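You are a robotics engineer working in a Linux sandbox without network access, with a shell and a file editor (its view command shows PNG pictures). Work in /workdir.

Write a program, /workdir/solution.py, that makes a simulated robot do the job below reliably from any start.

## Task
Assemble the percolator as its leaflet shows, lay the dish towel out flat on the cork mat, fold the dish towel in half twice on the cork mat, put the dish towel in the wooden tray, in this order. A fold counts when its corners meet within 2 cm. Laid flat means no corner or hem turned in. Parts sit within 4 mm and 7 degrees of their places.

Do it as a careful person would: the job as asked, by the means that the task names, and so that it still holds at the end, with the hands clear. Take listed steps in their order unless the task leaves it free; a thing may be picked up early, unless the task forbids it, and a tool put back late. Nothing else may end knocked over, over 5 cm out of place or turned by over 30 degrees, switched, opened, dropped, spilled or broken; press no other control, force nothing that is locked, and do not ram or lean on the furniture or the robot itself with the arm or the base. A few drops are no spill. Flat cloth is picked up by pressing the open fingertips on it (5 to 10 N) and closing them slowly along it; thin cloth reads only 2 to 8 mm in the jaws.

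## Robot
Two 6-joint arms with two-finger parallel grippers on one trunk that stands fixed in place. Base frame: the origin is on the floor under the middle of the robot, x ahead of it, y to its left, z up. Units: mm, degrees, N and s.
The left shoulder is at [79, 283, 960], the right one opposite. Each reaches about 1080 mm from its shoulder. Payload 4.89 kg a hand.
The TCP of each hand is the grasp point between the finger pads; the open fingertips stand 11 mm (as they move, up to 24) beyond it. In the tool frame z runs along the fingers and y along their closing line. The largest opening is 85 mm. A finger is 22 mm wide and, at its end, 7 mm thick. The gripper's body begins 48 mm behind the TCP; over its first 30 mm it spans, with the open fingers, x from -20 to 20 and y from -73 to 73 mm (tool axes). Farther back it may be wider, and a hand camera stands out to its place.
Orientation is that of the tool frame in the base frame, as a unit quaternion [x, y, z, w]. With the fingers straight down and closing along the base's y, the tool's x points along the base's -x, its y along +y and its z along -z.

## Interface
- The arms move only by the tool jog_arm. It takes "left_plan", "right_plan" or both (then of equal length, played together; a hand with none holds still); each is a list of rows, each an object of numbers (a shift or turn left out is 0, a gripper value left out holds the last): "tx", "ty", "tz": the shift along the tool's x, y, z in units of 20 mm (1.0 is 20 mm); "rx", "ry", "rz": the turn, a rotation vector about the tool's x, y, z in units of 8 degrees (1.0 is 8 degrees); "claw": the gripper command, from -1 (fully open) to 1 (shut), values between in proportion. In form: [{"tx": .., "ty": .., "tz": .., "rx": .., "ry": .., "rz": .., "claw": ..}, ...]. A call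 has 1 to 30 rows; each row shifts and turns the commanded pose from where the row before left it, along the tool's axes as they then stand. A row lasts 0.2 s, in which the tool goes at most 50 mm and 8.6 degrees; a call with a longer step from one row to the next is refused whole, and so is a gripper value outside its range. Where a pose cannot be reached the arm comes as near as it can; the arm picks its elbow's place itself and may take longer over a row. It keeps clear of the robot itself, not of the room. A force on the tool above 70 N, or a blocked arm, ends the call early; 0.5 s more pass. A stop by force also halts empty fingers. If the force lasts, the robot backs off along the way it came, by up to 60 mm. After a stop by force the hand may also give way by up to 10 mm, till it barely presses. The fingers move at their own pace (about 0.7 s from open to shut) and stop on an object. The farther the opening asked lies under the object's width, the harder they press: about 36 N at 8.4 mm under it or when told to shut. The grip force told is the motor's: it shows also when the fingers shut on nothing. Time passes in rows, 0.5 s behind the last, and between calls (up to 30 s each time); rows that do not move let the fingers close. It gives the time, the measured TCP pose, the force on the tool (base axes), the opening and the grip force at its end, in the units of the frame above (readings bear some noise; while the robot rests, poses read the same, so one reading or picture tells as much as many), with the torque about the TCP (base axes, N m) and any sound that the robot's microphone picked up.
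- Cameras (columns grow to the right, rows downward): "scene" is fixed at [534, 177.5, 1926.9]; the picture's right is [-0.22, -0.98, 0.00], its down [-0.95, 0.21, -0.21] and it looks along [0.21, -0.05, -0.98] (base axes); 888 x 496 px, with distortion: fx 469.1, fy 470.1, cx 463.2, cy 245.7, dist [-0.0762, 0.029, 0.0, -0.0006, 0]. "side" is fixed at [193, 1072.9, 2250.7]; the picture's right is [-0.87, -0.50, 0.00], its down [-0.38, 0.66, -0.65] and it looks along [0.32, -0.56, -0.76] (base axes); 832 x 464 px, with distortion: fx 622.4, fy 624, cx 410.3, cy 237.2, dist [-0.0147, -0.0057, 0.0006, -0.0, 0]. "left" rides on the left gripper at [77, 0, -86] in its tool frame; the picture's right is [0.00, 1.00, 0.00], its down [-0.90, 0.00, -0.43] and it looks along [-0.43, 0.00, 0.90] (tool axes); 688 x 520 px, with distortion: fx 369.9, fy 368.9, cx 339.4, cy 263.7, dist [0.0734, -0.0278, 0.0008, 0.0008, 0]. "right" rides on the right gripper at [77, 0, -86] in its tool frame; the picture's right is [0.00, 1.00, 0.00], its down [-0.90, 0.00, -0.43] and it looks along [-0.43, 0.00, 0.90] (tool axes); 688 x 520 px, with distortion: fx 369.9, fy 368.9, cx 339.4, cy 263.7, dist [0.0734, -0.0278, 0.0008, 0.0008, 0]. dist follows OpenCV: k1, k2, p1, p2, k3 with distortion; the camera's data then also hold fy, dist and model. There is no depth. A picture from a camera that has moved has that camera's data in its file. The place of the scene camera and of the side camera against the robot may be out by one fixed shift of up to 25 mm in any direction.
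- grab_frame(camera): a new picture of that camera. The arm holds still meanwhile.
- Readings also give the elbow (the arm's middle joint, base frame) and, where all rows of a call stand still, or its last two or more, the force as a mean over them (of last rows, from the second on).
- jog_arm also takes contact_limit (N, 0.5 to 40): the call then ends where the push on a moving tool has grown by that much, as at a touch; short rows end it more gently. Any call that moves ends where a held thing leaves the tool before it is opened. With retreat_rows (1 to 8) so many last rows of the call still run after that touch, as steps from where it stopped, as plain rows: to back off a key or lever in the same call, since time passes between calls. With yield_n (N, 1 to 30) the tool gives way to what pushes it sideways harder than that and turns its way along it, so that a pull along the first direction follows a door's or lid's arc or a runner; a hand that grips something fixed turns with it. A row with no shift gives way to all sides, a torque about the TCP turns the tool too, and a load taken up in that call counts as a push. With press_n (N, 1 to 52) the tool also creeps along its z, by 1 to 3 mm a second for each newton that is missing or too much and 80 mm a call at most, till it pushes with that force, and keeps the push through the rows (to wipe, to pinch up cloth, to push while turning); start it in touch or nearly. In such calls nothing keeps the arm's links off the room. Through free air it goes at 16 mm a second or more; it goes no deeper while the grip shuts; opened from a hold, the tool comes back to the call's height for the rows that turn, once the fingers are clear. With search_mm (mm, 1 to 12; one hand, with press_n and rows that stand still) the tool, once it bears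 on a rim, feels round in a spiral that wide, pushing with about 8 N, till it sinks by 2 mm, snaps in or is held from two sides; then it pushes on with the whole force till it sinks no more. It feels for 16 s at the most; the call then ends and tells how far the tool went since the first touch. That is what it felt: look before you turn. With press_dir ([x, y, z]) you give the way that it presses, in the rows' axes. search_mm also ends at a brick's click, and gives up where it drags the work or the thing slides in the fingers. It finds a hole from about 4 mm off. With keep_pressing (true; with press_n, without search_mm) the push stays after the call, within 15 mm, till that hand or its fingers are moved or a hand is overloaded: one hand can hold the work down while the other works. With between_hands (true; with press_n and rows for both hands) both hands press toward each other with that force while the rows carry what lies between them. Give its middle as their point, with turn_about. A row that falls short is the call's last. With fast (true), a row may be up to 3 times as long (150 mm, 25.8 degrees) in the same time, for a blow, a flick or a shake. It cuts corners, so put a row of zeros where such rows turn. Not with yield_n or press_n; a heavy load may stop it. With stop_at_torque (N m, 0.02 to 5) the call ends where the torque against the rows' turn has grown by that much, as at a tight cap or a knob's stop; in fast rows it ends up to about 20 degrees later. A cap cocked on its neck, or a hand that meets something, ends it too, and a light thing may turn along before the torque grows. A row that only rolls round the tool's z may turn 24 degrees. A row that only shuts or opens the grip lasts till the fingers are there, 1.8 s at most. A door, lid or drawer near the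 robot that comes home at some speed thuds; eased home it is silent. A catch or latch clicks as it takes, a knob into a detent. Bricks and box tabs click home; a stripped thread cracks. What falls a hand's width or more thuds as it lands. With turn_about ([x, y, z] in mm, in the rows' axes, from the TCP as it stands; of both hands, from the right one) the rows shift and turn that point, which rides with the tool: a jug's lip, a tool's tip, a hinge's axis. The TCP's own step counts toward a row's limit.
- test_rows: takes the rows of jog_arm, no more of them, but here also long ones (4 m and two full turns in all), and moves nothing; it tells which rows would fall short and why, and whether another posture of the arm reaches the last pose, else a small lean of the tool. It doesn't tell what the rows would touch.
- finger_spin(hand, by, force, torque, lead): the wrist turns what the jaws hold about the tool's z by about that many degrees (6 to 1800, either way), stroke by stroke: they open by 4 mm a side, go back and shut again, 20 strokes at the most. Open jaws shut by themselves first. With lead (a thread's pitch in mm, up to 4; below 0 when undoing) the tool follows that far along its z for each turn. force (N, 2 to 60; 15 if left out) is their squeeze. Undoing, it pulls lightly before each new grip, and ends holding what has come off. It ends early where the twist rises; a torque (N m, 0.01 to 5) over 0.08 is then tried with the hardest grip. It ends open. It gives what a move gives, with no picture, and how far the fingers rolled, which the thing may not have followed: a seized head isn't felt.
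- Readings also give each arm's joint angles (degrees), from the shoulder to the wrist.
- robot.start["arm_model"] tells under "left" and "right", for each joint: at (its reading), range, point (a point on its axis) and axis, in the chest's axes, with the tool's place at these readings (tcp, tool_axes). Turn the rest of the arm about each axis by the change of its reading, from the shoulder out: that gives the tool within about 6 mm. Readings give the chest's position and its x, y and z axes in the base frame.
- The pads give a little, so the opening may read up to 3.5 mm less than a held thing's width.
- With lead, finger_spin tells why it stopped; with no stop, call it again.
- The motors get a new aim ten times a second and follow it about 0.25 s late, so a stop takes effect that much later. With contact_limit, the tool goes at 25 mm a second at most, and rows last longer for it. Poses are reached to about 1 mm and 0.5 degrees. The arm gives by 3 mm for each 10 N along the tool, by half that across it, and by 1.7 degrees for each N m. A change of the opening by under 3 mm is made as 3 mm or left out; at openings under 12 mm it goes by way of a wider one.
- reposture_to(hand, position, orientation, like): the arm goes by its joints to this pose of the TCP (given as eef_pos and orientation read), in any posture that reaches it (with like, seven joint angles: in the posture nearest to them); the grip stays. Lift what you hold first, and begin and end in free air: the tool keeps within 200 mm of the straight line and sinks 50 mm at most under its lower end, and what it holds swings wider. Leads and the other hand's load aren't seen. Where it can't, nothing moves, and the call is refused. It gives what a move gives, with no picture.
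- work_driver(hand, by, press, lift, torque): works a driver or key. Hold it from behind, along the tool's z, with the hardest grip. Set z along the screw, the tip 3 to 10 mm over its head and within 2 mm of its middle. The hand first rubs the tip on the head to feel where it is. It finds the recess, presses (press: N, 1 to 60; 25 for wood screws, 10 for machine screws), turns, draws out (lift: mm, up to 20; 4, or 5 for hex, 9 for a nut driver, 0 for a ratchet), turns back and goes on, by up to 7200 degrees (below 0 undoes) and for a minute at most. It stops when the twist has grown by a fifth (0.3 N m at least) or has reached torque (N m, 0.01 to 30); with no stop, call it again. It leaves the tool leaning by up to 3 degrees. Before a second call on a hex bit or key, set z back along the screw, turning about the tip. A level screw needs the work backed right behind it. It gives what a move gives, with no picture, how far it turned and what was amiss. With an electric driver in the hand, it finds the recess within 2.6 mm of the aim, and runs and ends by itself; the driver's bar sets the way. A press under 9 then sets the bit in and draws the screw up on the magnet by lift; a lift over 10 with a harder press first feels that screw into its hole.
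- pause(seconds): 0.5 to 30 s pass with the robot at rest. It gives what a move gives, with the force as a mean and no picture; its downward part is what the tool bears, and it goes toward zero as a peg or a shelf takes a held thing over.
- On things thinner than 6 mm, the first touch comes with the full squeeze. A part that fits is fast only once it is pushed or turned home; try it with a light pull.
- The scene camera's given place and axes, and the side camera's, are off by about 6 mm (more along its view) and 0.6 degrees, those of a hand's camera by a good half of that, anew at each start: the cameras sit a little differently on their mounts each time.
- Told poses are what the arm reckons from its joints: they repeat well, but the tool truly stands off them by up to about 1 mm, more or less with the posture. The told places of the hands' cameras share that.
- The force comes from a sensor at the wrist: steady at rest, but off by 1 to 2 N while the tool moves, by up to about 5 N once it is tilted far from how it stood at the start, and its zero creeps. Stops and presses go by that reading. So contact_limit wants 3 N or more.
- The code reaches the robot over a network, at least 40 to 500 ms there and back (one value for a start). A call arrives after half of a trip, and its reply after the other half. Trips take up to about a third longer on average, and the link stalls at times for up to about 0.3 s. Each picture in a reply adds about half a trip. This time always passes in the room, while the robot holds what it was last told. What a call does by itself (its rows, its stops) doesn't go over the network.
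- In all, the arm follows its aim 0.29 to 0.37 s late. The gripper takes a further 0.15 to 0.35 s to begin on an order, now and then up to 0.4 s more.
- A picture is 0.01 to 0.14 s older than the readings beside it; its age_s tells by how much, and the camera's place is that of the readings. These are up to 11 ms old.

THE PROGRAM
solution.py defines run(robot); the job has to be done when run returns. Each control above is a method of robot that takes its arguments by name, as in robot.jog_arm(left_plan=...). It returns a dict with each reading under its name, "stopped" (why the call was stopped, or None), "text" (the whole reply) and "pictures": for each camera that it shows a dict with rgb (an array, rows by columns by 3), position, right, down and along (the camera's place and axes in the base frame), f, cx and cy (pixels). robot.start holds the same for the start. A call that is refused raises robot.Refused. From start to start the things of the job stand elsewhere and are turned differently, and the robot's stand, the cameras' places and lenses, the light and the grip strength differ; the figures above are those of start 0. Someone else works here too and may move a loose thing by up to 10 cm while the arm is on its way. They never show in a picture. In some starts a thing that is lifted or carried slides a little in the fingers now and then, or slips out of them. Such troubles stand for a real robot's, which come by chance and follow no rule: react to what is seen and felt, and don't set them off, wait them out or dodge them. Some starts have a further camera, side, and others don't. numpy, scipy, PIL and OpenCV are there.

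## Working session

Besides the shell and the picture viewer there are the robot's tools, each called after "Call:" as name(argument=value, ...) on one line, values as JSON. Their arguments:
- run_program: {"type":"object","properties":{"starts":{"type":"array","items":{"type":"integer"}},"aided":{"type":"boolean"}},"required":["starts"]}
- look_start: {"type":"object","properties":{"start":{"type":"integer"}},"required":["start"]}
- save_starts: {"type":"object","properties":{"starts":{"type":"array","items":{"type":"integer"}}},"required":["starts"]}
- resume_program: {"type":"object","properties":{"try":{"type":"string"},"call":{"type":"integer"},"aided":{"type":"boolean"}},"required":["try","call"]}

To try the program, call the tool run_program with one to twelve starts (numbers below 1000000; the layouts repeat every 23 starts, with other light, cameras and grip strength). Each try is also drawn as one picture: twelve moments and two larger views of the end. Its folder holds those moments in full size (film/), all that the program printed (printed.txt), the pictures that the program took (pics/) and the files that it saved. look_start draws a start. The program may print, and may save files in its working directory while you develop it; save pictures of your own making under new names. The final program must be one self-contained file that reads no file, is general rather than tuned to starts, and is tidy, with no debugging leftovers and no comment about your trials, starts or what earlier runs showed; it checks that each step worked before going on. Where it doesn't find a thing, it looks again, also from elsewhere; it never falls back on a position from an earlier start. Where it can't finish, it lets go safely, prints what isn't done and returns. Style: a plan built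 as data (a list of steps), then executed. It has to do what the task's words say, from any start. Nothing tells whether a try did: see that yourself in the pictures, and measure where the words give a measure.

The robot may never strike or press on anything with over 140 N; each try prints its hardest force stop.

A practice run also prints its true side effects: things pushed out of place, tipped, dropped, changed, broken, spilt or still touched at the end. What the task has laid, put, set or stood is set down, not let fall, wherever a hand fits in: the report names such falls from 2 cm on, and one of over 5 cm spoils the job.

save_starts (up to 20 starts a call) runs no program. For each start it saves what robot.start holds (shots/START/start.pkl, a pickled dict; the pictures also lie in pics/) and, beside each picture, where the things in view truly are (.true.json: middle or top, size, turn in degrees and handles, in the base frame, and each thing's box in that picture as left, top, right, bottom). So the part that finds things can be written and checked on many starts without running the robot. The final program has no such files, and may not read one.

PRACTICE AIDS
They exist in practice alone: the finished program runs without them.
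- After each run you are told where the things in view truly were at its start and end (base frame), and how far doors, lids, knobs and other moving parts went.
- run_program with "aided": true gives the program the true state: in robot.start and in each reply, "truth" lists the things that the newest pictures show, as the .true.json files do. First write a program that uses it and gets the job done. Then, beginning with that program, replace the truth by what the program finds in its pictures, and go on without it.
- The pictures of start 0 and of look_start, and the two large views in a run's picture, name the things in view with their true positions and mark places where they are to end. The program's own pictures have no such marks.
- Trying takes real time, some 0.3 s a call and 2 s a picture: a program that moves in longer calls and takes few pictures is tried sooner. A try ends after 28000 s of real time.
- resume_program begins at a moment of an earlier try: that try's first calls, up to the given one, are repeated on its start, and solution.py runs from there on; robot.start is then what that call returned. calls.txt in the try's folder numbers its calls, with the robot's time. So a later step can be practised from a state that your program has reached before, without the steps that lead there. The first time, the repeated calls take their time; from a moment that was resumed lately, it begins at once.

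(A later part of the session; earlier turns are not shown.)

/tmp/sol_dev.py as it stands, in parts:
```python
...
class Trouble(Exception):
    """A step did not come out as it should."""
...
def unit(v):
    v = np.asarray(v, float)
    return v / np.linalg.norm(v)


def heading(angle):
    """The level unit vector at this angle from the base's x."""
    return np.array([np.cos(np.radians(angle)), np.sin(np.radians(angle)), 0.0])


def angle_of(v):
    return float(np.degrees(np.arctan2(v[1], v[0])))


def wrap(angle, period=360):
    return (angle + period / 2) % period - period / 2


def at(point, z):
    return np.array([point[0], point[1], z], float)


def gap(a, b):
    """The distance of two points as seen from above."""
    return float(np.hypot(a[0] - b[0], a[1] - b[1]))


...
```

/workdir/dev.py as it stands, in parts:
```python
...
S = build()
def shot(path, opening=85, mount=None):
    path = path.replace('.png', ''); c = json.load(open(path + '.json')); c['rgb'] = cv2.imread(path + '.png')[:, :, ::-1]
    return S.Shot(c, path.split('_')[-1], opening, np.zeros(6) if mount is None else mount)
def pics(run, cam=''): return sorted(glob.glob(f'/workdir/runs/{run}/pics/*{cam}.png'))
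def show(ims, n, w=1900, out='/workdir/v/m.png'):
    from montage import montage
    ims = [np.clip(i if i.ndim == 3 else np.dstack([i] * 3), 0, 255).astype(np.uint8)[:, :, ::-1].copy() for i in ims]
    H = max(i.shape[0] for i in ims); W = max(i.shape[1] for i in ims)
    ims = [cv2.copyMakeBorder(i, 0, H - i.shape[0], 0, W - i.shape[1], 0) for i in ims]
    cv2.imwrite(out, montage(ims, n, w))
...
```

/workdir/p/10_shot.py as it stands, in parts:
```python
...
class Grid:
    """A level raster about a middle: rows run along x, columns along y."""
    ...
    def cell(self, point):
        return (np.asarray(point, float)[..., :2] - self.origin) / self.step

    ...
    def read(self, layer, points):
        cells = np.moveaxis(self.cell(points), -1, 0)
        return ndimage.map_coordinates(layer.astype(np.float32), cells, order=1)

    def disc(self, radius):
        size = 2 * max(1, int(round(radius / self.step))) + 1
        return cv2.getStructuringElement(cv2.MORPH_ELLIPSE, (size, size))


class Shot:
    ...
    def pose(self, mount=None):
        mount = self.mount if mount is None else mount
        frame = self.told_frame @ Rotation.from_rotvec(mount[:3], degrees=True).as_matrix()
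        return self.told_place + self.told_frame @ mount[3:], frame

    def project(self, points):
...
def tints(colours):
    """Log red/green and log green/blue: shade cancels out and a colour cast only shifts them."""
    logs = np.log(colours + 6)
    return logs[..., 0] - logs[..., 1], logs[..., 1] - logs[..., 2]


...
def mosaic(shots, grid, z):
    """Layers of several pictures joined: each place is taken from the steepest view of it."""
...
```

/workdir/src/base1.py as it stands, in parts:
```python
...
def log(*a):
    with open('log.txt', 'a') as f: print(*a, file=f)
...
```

```bash
cd /workdir; cat > p/20_towel_sight.py <<'E'


@dataclass
class Rectangle:
    """Something oblong that lies level; length is measured along the bearing."""
    middle: np.ndarray
    bearing: float
    length: float
    width: float

    def beyond(self, points):
        """How far points lie outside the edges (negative inside)."""
        offsets = np.asarray(points, float)[..., :2] - self.middle[:2]
        return np.maximum(np.abs(offsets @ heading(self.bearing)[:2]) - self.length / 2,
                          np.abs(offsets @ heading(self.bearing + 90)[:2]) - self.width / 2)


# ---------------------------------------------------------------- seeing the towel

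TOWEL_LENGTH, TOWEL_WIDTH = 420.0, 300.0


def largest_patch(mask):
    count, labels, stats, _ = cv2.connectedComponentsWithStats(mask.astype(np.uint8))
    if count < 2:
        return np.zeros(mask.shape, bool)
    return labels == 1 + np.argmax(stats[1:, cv2.CC_STAT_AREA])


def border(mask):
    """The outer border of a mask's one patch, as (row, column) pairs."""
    lines, _ = cv2.findContours(mask.astype(np.uint8), cv2.RETR_EXTERNAL, cv2.CHAIN_APPROX_NONE)
    return max(lines, key=len)[:, 0, ::-1]


@dataclass
class Hem:
    """A long hem that lies uncovered: its ends, the way out of the cloth and how clean it looks."""
    ends: np.ndarray
    outward: np.ndarray
    merit: float


class LyingTowel:
    """The towel as the hand cameras see it from above."""

    def __init__(self, shots, middle, z, half=(290, 400)):
        self.grid = grid = Grid(middle, *half, 1.0)
        view = mosaic(shots, grid, z)
        red = cv2.morphologyEx((view.seen & (view.red > 0.4)).astype(np.uint8), cv2.MORPH_OPEN, grid.disc(1))
        cloth = view.seen & (view.red > -0.3) & ((view.yellow < -0.2) | (view.red > 0.45))
        cloth &= cv2.dilate(red, grid.disc(13)) > 0
        cloth = cv2.morphologyEx(cloth.astype(np.uint8), cv2.MORPH_OPEN, grid.disc(1))
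        self.mask = ndimage.binary_fill_holes(largest_patch(cloth))
        self.area = float(self.mask.sum())
        if self.area < 4000:
            raise Trouble("the towel is not in view")
        self.outline = grid.place(border(self.mask))
        self.middle = grid.xy[self.mask].mean(axis=0)
        self.depth = ndimage.distance_transform_edt(self.mask)
        self.whole = bool(view.seen[cv2.dilate(self.mask.astype(np.uint8), grid.disc(4)) > 0].all())
        slope = sum(part * ndimage.gaussian_filter(view.red, 1.5, order=order)
                    for part, order in ((1, (1, 0)), (1j, (0, 1))))
        strength = np.abs(slope) ** 2 * (self.depth > 5)
        weave = strength * np.exp(4j * np.angle(slope))
        self.weave = ndimage.gaussian_filter(weave, 12) / (ndimage.gaussian_filter(strength, 12) + 1e-6)

    def depth_at(self, points):
        """How far inside the outline these points lie (0 outside)."""
        return self.grid.read(self.depth, points)

    def tips(self):
        """The outline's jutting corners, each with the bearing that halves it and its angle."""
        line, count = self.outline, len(self.outline)
        back, ahead_of = (np.roll(line, shift, axis=0) - line for shift in (28, -28))
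        back, ahead_of = (np.arctan2(v[:, 1], v[:, 0]) for v in (back, ahead_of))
        opening = np.abs(wrap(np.degrees(ahead_of - back)))
        halving = np.degrees(np.angle(np.exp(1j * back) + np.exp(1j * ahead_of)))
        sharpest = ndimage.minimum_filter1d(opening + 1e-6 * np.arange(count), 41, mode="wrap")
        found = np.nonzero((opening + 1e-6 * np.arange(count) == sharpest) & (opening < 140))[0]
        return [(line[k], halving[k], opening[k]) for k in found
                if self.depth_at([line[k] + 10 * heading(halving[k])[:2]])[0] > 0.5]

    def hems(self):
        """Long hems, the cleanest first: between two corners, with the stripes running along them."""
        found = []
        for (a, _, angle_a), (b, _, angle_b) in permutations(self.tips(), 2):
            length = gap(a, b)
            if not TOWEL_LENGTH - 70 < length < TOWEL_LENGTH + 18:
                continue
            bearing = angle_of(b - a)
            outward = heading(bearing + 90)[:2]
            line = a + np.linspace(0.12, 0.88, 20)[:, None] * (b - a)

            def along_stripes(points):
                fit = self.grid.read((self.weave * np.exp(-4j * np.radians(bearing))).real, points)
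                return float(np.mean(np.maximum(fit, 0) ** 2 * (self.depth_at(points) > 0)))

            merit = along_stripes(line - 25 * outward) - 0.7 * along_stripes(line + 22 * outward)
            merit -= max(0, TOWEL_LENGTH - 15 - length) / 200
            merit -= sum(max(0, abs(angle - 90) - 12) for angle in (angle_a, angle_b)) / 300
            found.append(Hem(np.array([a, b]), outward, merit))
        return sorted(found, key=lambda hem: -hem.merit)

    def rectangle(self):
        """The rectangle that fits the outline, its bearing along the longer sides, and the worst flaw."""
        box = cv2.boxPoints(cv2.minAreaRect(self.outline.astype(np.float32))).astype(float)
        if gap(box[0], box[1]) < gap(box[1], box[2]):
            box = np.roll(box, 1, axis=0)
        middle, bearing = box.mean(axis=0), angle_of(box[1] - box[0])
        size = np.array([gap(box[0], box[1]), gap(box[1], box[2])])
        for _ in range(3):
            axes = np.array([heading(bearing)[:2], heading(bearing + 90)[:2]])
            local = (self.outline - middle) @ axes.T
            shift, twist = np.zeros(2), []
            for k in (0, 1):
                across, along = local[:, k], local[:, 1 - k]
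                sides = [(np.abs(along) < size[1 - k] / 2 - 12) & (sign * across > size[k] / 4) for sign in (1, -1)]
                if min(side.sum() for side in sides) < 10:
                    return Rectangle(middle, bearing, *size), np.inf
                (slope_a, a), (slope_b, b) = (np.polyfit(along[side], across[side], 1) for side in sides)
                shift[k], size[k] = (a + b) / 2, a - b + 1
                twist.append((2 * k - 1) * (slope_a + slope_b) / 2)
            middle, bearing = middle + shift @ axes, bearing + np.degrees(twist[0])
        shape = Rectangle(middle, wrap(bearing, 180), *size)
        return shape, float(np.abs(shape.beyond(self.outline)).max())


def hanging_tip(shot, near):
    """The ray to the lowest point of the towel, which hangs about the upright line through 'near'."""
    red, yellow = tints(cv2.GaussianBlur(shot.rgb, (0, 0), 1.0))
    pale = (shot.free > 0) & (shot.rgb.min(axis=2) > 70) & (np.abs(red - yellow) < 0.2)
    cast_red, cast_yellow = (np.median(t[pale]) if pale.sum() > 2000 else 0.1 for t in (red, yellow))
    red, yellow = red - cast_red, yellow - cast_yellow
    cloth = (shot.free > 0) & (red > 0.17) & (red - yellow > 0.15)
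    sure = cv2.morphologyEx((cloth & (red - yellow > 0.45)).astype(np.uint8), cv2.MORPH_OPEN, np.ones((2, 2)))
    cloth &= cv2.dilate(sure, np.ones((15, 15))) > 0
    cloth = largest_patch(cv2.morphologyEx(cloth.astype(np.uint8), cv2.MORPH_CLOSE, np.ones((7, 7))))
    if cloth.sum() < 400:
        return None
    pixels = border(cloth)[:, ::-1]
    place, rays = shot.pose()[0], shot.rays(pixels)
    toward = at(np.asarray(near) - place, 0)
    heights = rays[:, 2] / np.maximum(rays @ unit(toward), 0.1)
    lowest = int(np.argmin(heights))
    column, row = pixels[lowest]
    cut_off = cv2.erode(shot.free, np.ones((9, 9)), borderValue=0)[row, column] == 0
    return None if cut_off else (place, rays[lowest])


def meeting_point(rays):
    """The point nearest to several rays, and its largest distance from one of them."""
    across = [np.eye(3) - np.outer(way, way) for _, way in rays]
    point = np.linalg.solve(sum(across), sum(m @ place for m, (place, _) in zip(across, rays)))
    return point, max(np.linalg.norm(m @ (point - place)) for m, (place, _) in zip(across, rays))
E
python3 - <<'E'
from dev import *
import re,ast
ims=[]
for r in ['007_start1','007_start3','007_start6','007_start8','007_start19','007_start20']:
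    L=open(f'runs/{r}/log.txt').read()
    looks=[np.array(ast.literal_eval(re.search(r'(\[\[.*\]\])',l).group(1)),float) for l in L.splitlines() if 'towel look' in l]
    fs=pics(r,'left')[1:4]+pics(r,'right')[2:5]
    rays=[]
    for k,(f,C) in enumerate(zip(fs,looks)):
        s=shot(f); p=C[np.argmin(C[:,2])]; ray=S.hanging_tip(s,[790,0,1000])
        i=s.rgb.copy()
        if ray is None: print(r,k,None); continue
        d=p-ray[0]; e=d-ray[1]*(d@ray[1]); rays.append(ray)
        print(r,k,p,e.round(1),end=' | ' if k%3<2 else '\n')
        u=s.project(ray[0]+100*ray[1]); cv2.circle(i,(int(u[0]),int(u[1])),7,(0,255,0),1); ims.append(i[::-1,::-1])
show(ims[::2],6,1900)
E
```

```text
007_start1 0 [854.  60. 974.] [  4.5   6.7 -28. ] | 007_start1 1 [853.  62. 974.] [ 18.8   8.9 -24. ] | 007_start1 2 [854.  62. 974.] [ 23.6  12.  -15.8]
007_start1 3 [721. -77. 938.] [-2.4  3.6 -1.4] | 007_start1 4 [715. -77. 939.] [-2.4  3.7 -0.7] | 007_start1 5 [716. -75. 939.] [-2.5  3.6  0.3]
007_start3 0 [801.  88. 972.] [ 0.1  0.2 -4. ] | 007_start3 1 [806.  86. 972.] [ 0.1 -0.1 -0.7] | 007_start3 2 [804.  85. 972.] [ 1.7  1.2 -1.7]
007_start3 3 [779. -80. 942.] [-0.4  0.9 -0.7] | 007_start3 4 [784. -71. 941.] [-1.2  1.7 -0.2] | 007_start3 5 [786. -71. 941.] [-1.7  2.2  0.5]
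007_start6 0 [ 855.   84. 1043.] [ 1.1  0.5 -4.2] | 007_start6 1 [ 856.   82. 1043.] [ 1.  -1.1 -6.2] | 007_start6 2 [ 859.   82. 1043.] [ 0.1 -1.  -1.7]
007_start6 3 [720.   3. 934.] [ 2.6 -1.8  4.9] | 007_start6 4 [723.  -7. 934.] [ 0.4 -2.2  4.2] | 007_start6 5 [724. -10. 934.] [-0.3 -1.3  3. ]
007_start8 0 [787.  48. 982.] [ 1.2  1.7 -1.9] | 007_start8 1 [791.  48. 981.] [-0.3 -2.2 -4.2] | 007_start8 2 [792.  49. 981.] [-1.1 -0.6  1.8]
007_start8 3 [736.   0. 964.] [ 2.2 -3.4 -3.7] | 007_start8 4 [736.   1. 964.] [ 3.6 -1.5 -7.9] | 007_start8 5 [737.   1. 964.] [ 4.7 -1.1 -7.4]
007_start19 0 [747. -85. 989.] [ -9.2 -13.  -19.7] | 007_start19 1 [747. -82. 988.] [  2.4 -27.6 -35.1] | 007_start19 2 [747. -83. 989.] [  4.4 -34.7 -26.5]
007_start19 3 [744. -34. 930.] [-3.8  3.  -6.6] | 007_start19 4 [743. -36. 930.] [ 0.4  0.7 -3. ] | 007_start19 5 [743. -37. 930.] [-0.1  1.5 -2.1]
007_start20 0 [749. -38. 988.] [ -9.7 -16.4 -15.5] | 007_start20 1 [750. -39. 988.] [ -4.  -17.4 -17.3] | 007_start20 2 [750. -38. 988.] [  0.5 -22.  -19.4]
007_start20 3 [ 763. -131.  951.] [-1.9  4.1 -0.7] | 007_start20 4 [ 760. -130.  950.] [-1.1  2.3 -1.7] | 007_start20 5 [ 757. -131.  950.] [-1.5  3.4 -1.6]
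```

View /workdir/v/m.png

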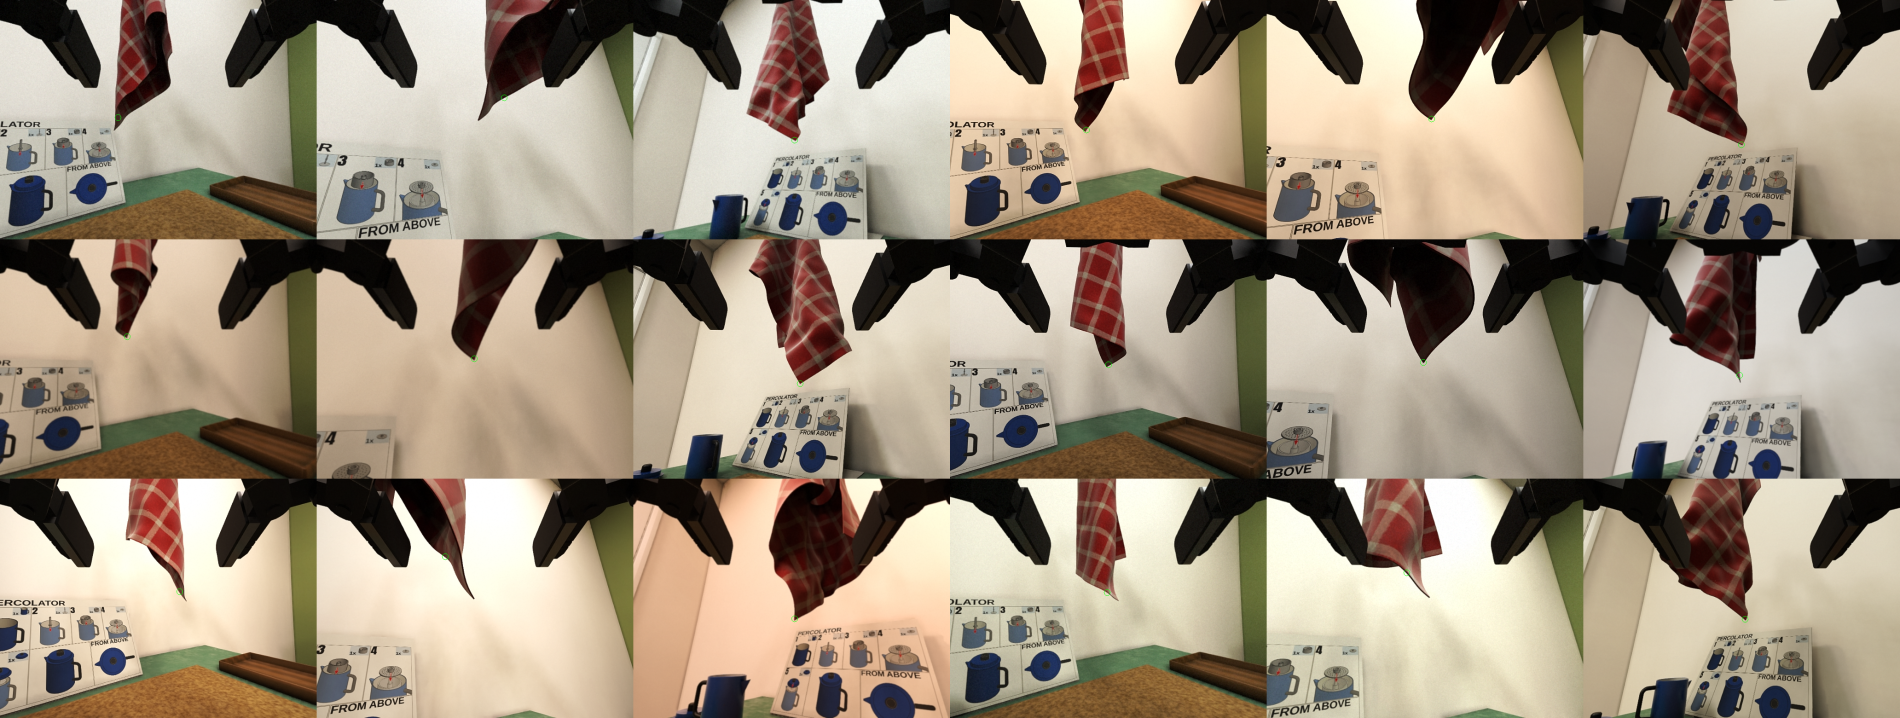

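```bash
cd /workdir; python3 - <<'E'
s=open('p/20_towel_sight.py').read()
a=s.index("    cloth = (shot.free > 0) & (red > 0.17)"); b=s.index("    if cloth.sum() < 400")
s=s[:a]+'''    green = cv2.GaussianBlur(shot.rgb[..., 1], (0, 0), 0.7)
    sliver = green < 0.8 * cv2.morphologyEx(green, cv2.MORPH_CLOSE, np.ones((1, 45)))
    sure = largest_patch(cv2.morphologyEx(((shot.free > 0) & (red > 0.3) & (red - yellow > 0.4)).astype(np.uint8),
                                          cv2.MORPH_CLOSE, np.ones((15, 15))))
    cloth = ((red > 0.17) & (red - yellow > 0.15)) | (sliver & (red > 0.02) & (red - yellow > -0.06))
    cloth &= ndimage.distance_transform_edt(~sure) < 120
    cloth = cv2.morphologyEx(((cloth | sure) & (shot.free > 0)).astype(np.uint8), cv2.MORPH_CLOSE, np.ones((5, 5)))
    cloth = largest_patch(cloth)
'''+s[b:]
open('p/20_towel_sight.py','w').write(s)
E
cat > t_tip.py <<'E'
from dev import *
import re,ast
ims=[]
for r in ['007_start1','007_start3','007_start6','007_start8','007_start19','007_start20']:
    L=open(f'runs/{r}/log.txt').read()
    looks=[np.array(ast.literal_eval(re.search(r'(\[\[.*\]\])',l).group(1)),float) for l in L.splitlines() if 'towel look' in l]
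    fs=pics(r,'left')[1:4]+pics(r,'right')[2:5]
    for k,(f,C) in enumerate(zip(fs,looks)):
        s=shot(f); p=C[np.argmin(C[:,2])]; ray=S.hanging_tip(s,[790,0,1000])
        if ray is None: print(r,k,None); continue
        d=p-ray[0]; e=d-ray[1]*(d@ray[1])
        print(e.round(0),end=' | ' if k<5 else '\n')
E
python3 t_tip.py; python3 - <<'E'
from dev import *
ims=[]
def go(fs,w,my):
    try: t=S.LyingTowel([shot(f,w) for f in fs],[800,my],745.5)
    except S.Trouble as e: print(e); return
    v=S.mosaic([shot(f,w) for f in fs],t.grid,745.5)
    i=np.dstack([v.grey*60-120]*3)*v.seen[...,None]; i[...,0]+=t.mask*60; i=np.ascontiguousarray(i)
    P=lambda p:tuple(int(x) for x in t.grid.cell(p)[::-1])
    for p,h,a in t.tips(): cv2.circle(i,P(p),6,(0,255,0),2); cv2.line(i,P(p),P(p+25*S.heading(h)[:2]),(0,255,0),1)
    H=t.hems()
    if H: cv2.line(i,P(H[0].ends[0]),P(H[0].ends[1]),(0,255,255),2)
    print(fs[0][-28:],t.whole,[round(h.merit,2) for h in H],[int(a) for _,_,a in t.tips()],t.rectangle()); ims.append(i[::-1,::-1])
for r,my in [('007_start1',-10),('007_start3',40),('007_start6',90),('007_start8',90),('007_start19',-110),('007_start20',-110)]:
    go([pics(r,'right')[7]],35,my); go([pics(r,'left')[-1],pics(r,'right')[-1]],30,my)
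p=pics('011_start3'); go([f for f in p if f[-13:-9] in('107_','/107') or '108_right' in f or '107_left' in f],85,40)
p=pics('013_start3'); go([p[6],p[7]],85,40); go([p[14],p[15]],85,40)
p=pics('014_start3'); go([p[6],p[7]],85,40)
show(ims,4,1900)
E
```

```text
[ 1.  2. -1.] | [2. 2. 1.] | [2. 2. 0.] | [-3.  5. -0.] | [-3.  5.  0.] | [-3.  4.  1.]
[-0. -1. -1.] | [ 0.  0. -0.] | [ 1.  1. -1.] | [ 0. -0.  2.] | [-1.  2.  0.] | [-2.  2.  1.]
[ 0.  1. -0.] | [-0. -0. -1.] | [-0. -1. -1.] | [ 3. -2.  5.] | [ 0. -2.  5.] | [-0. -2.  4.]
[-0. -1.  3.] | [-1. -1.  2.] | [-1. -0.  3.] | [ 2. -3. -1.] | [ 2. -2. -2.] | [ 1. -1. -1.]
[-2. -2. -0.] | [-2. -3. -0.] | [-2. -3.  0.] | [-2.  2. -2.] | [-0.  0. -1.] | [ 0.  1. -2.]
[-0. -0. -1.] | [ 1.  0. -1.] | [ 1. -0. -2.] | [ 1.  2. 12.] | [-2.  3. -1.] | [-1.  3. -1.]
07_start1/pics/043_right.png False [np.float64(-0.02), np.float64(-0.02), -0.16, np.float64(-0.24), np.float64(-0.24), -0.29] [85, 107, 44, 96, 107, 132] (Rectangle(middle=array([741.04,  -3.88]), bearing=np.float64(-85.51307241828717), length=np.float64(340.46736601625355), width=np.float64(163.08057142985547)), 36.63486644331135)
007_start1/pics/060_left.png True [np.float64(0.03), np.float64(-0.06)] [98, 71, 73] (Rectangle(middle=array([726.41, -91.75]), bearing=np.float64(21.333069240944468), length=np.float64(152.22385483259816), width=np.float64(306.95260116300403)), 132.27214312519703)
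07_start3/pics/043_right.png False [0.0, 0.0, np.float64(-0.2), -0.25, -0.25, np.float64(-0.38)] [80, 123, 82, 103, 96, 91] (Rectangle(middle=array([740.42,  24.67]), bearing=np.float64(-2.907615680436976), length=np.float64(254.0783114229986), width=np.float64(232.62344980211896)), 100.6784693222815)
007_start3/pics/060_left.png False [0.26, np.float64(0.14), np.float64(-0.1), np.float64(-0.1), -0.17, np.float64(-0.27), np.float64(-0.27), np.float64(-0.34), np.float64(-0.34), np.float64(-0.45)] [98, 90, 81, 123, 127, 99, 48] (Rectangle(middle=array([763.48,  29.5 ]), bearing=np.float64(-87.21531393927445), length=np.float64(402.2037656225042), width=np.float64(263.1150474254364)), 52.61635778489608)
07_start6/pics/043_right.png False [np.float64(0.16), np.float64(-0.01), np.float64(-0.01), -0.23, -0.26, np.float64(-0.37), np.float64(-0.39), np.float64(-0.52)] [90, 98, 96, 104, 139] (Rectangle(middle=array([728.08,  47.87]), bearing=np.float64(-36.748204409726156), length=np.float64(314.22260874475603), width=np.float64(195.08224682790836)), 90.80593710067373)
007_start6/pics/060_left.png False [0.22, np.float64(0.09), 0.03, -0.09, -0.09, -0.15, -0.16, np.float64(-0.17), np.float64(-0.2), np.float64(-0.2)] [83, 100, 78, 124, 126, 95, 109, 90] (Rectangle(middle=array([780.65,  36.7 ]), bearing=np.float64(89.64706119889473), length=np.float64(392.16006887964613), width=np.float64(221.54398867590035)), 51.44860454179958)
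07_start8/pics/042_right.png False [0.25, 0.04, -0.05, -0.39] [83, 121, 139, 97, 101, 133] (Rectangle(middle=array([722.68,  40.15]), bearing=np.float64(-10.869244166145819), length=np.float64(266.51844776324066), width=np.float64(209.21509955186673)), 101.66369593390729)
007_start8/pics/059_left.png False [] [95, 63, 83, 85, 134, 82, 106] (Rectangle(middle=array([762.61,  91.69]), bearing=np.float64(-69.33799926881522), length=np.float64(156.85483175720083), width=np.float64(90.67965468637954)), 93.34019859528482)
7_start19/pics/043_right.png False [np.float64(-0.03), np.float64(-0.32)] [85, 104, 95, 96, 122, 84] (Rectangle(middle=array([724.87, -64.65]), bearing=np.float64(0.01631740317104402), length=np.float64(241.22525152775472), width=np.float64(285.57196022887376)), 91.87937347416928)
07_start19/pics/060_left.png False [np.float64(0.23), 0.21, 0.1, -0.04, -0.04, np.float64(-0.09), np.float64(-0.1), -0.14, np.float64(-0.16), -0.16, np.float64(-0.32), np.float64(-0.32)] [92, 94, 80, 124, 126, 91, 103, 93] (Rectangle(middle=array([776.21, -51.24]), bearing=np.float64(-69.87804945671901), length=np.float64(382.60610296608706), width=np.float64(227.42536707802458)), 61.652458142247525)
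7_start20/pics/043_right.png False [np.float64(0.11), np.float64(-0.01), np.float64(-0.05), np.float64(-0.15), np.float64(-0.22), np.float64(-0.25), np.float64(-0.25), np.float64(-0.35), np.float64(-0.39), np.float64(-0.45)] [68, 100, 94, 102, 132] (Rectangle(middle=array([730.12, -54.8 ]), bearing=np.float64(50.22044186014995), length=np.float64(322.1322361017054), width=np.float64(174.45595709135335)), 91.8011875324479)
07_start20/pics/060_left.png True [0.05, np.float64(0.01), -0.03, np.float64(-0.06)] [93, 105, 117, 100, 91, 111] (Rectangle(middle=array([752.64, -92.39]), bearing=np.float64(49.97201694624735), length=np.float64(320.66049910623076), width=np.float64(135.75292023969183)), 169.7403917814599)
011_start3/pics/107_left.png True [0.44, 0.34, -0.23, -0.3] [98, 90, 98, 96] (Rectangle(middle=array([775.09,  29.27]), bearing=np.float64(72.2471478503378), length=np.float64(392.9833883669638), width=np.float64(294.1590375681361)), 64.34622963535924)
013_start3/pics/136_left.png True [-0.22, -0.22, -0.22, -0.22] [99, 90, 90, 94] (Rectangle(middle=array([795.03,  25.69]), bearing=np.float64(59.85672206649258), length=np.float64(301.7952403546937), width=np.float64(210.47749356508348)), 8.726396033540198)
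013_start3/pics/164_left.png True [] [94, 96, 100, 91, 100] (Rectangle(middle=array([773.89, -13.4 ]), bearing=np.float64(-67.93005035619656), length=np.float64(198.06815756038543), width=np.float64(172.68995141815614)), 36.23323512107579)
014_start3/pics/136_left.png True [-0.22, -0.22, -0.22, -0.22] [97, 97, 90, 98] (Rectangle(middle=array([794.21,  25.65]), bearing=np.float64(60.330628214031094), length=np.float64(302.4483390312426), width=np.float64(209.96964338832774)), 7.046535686432875)
```

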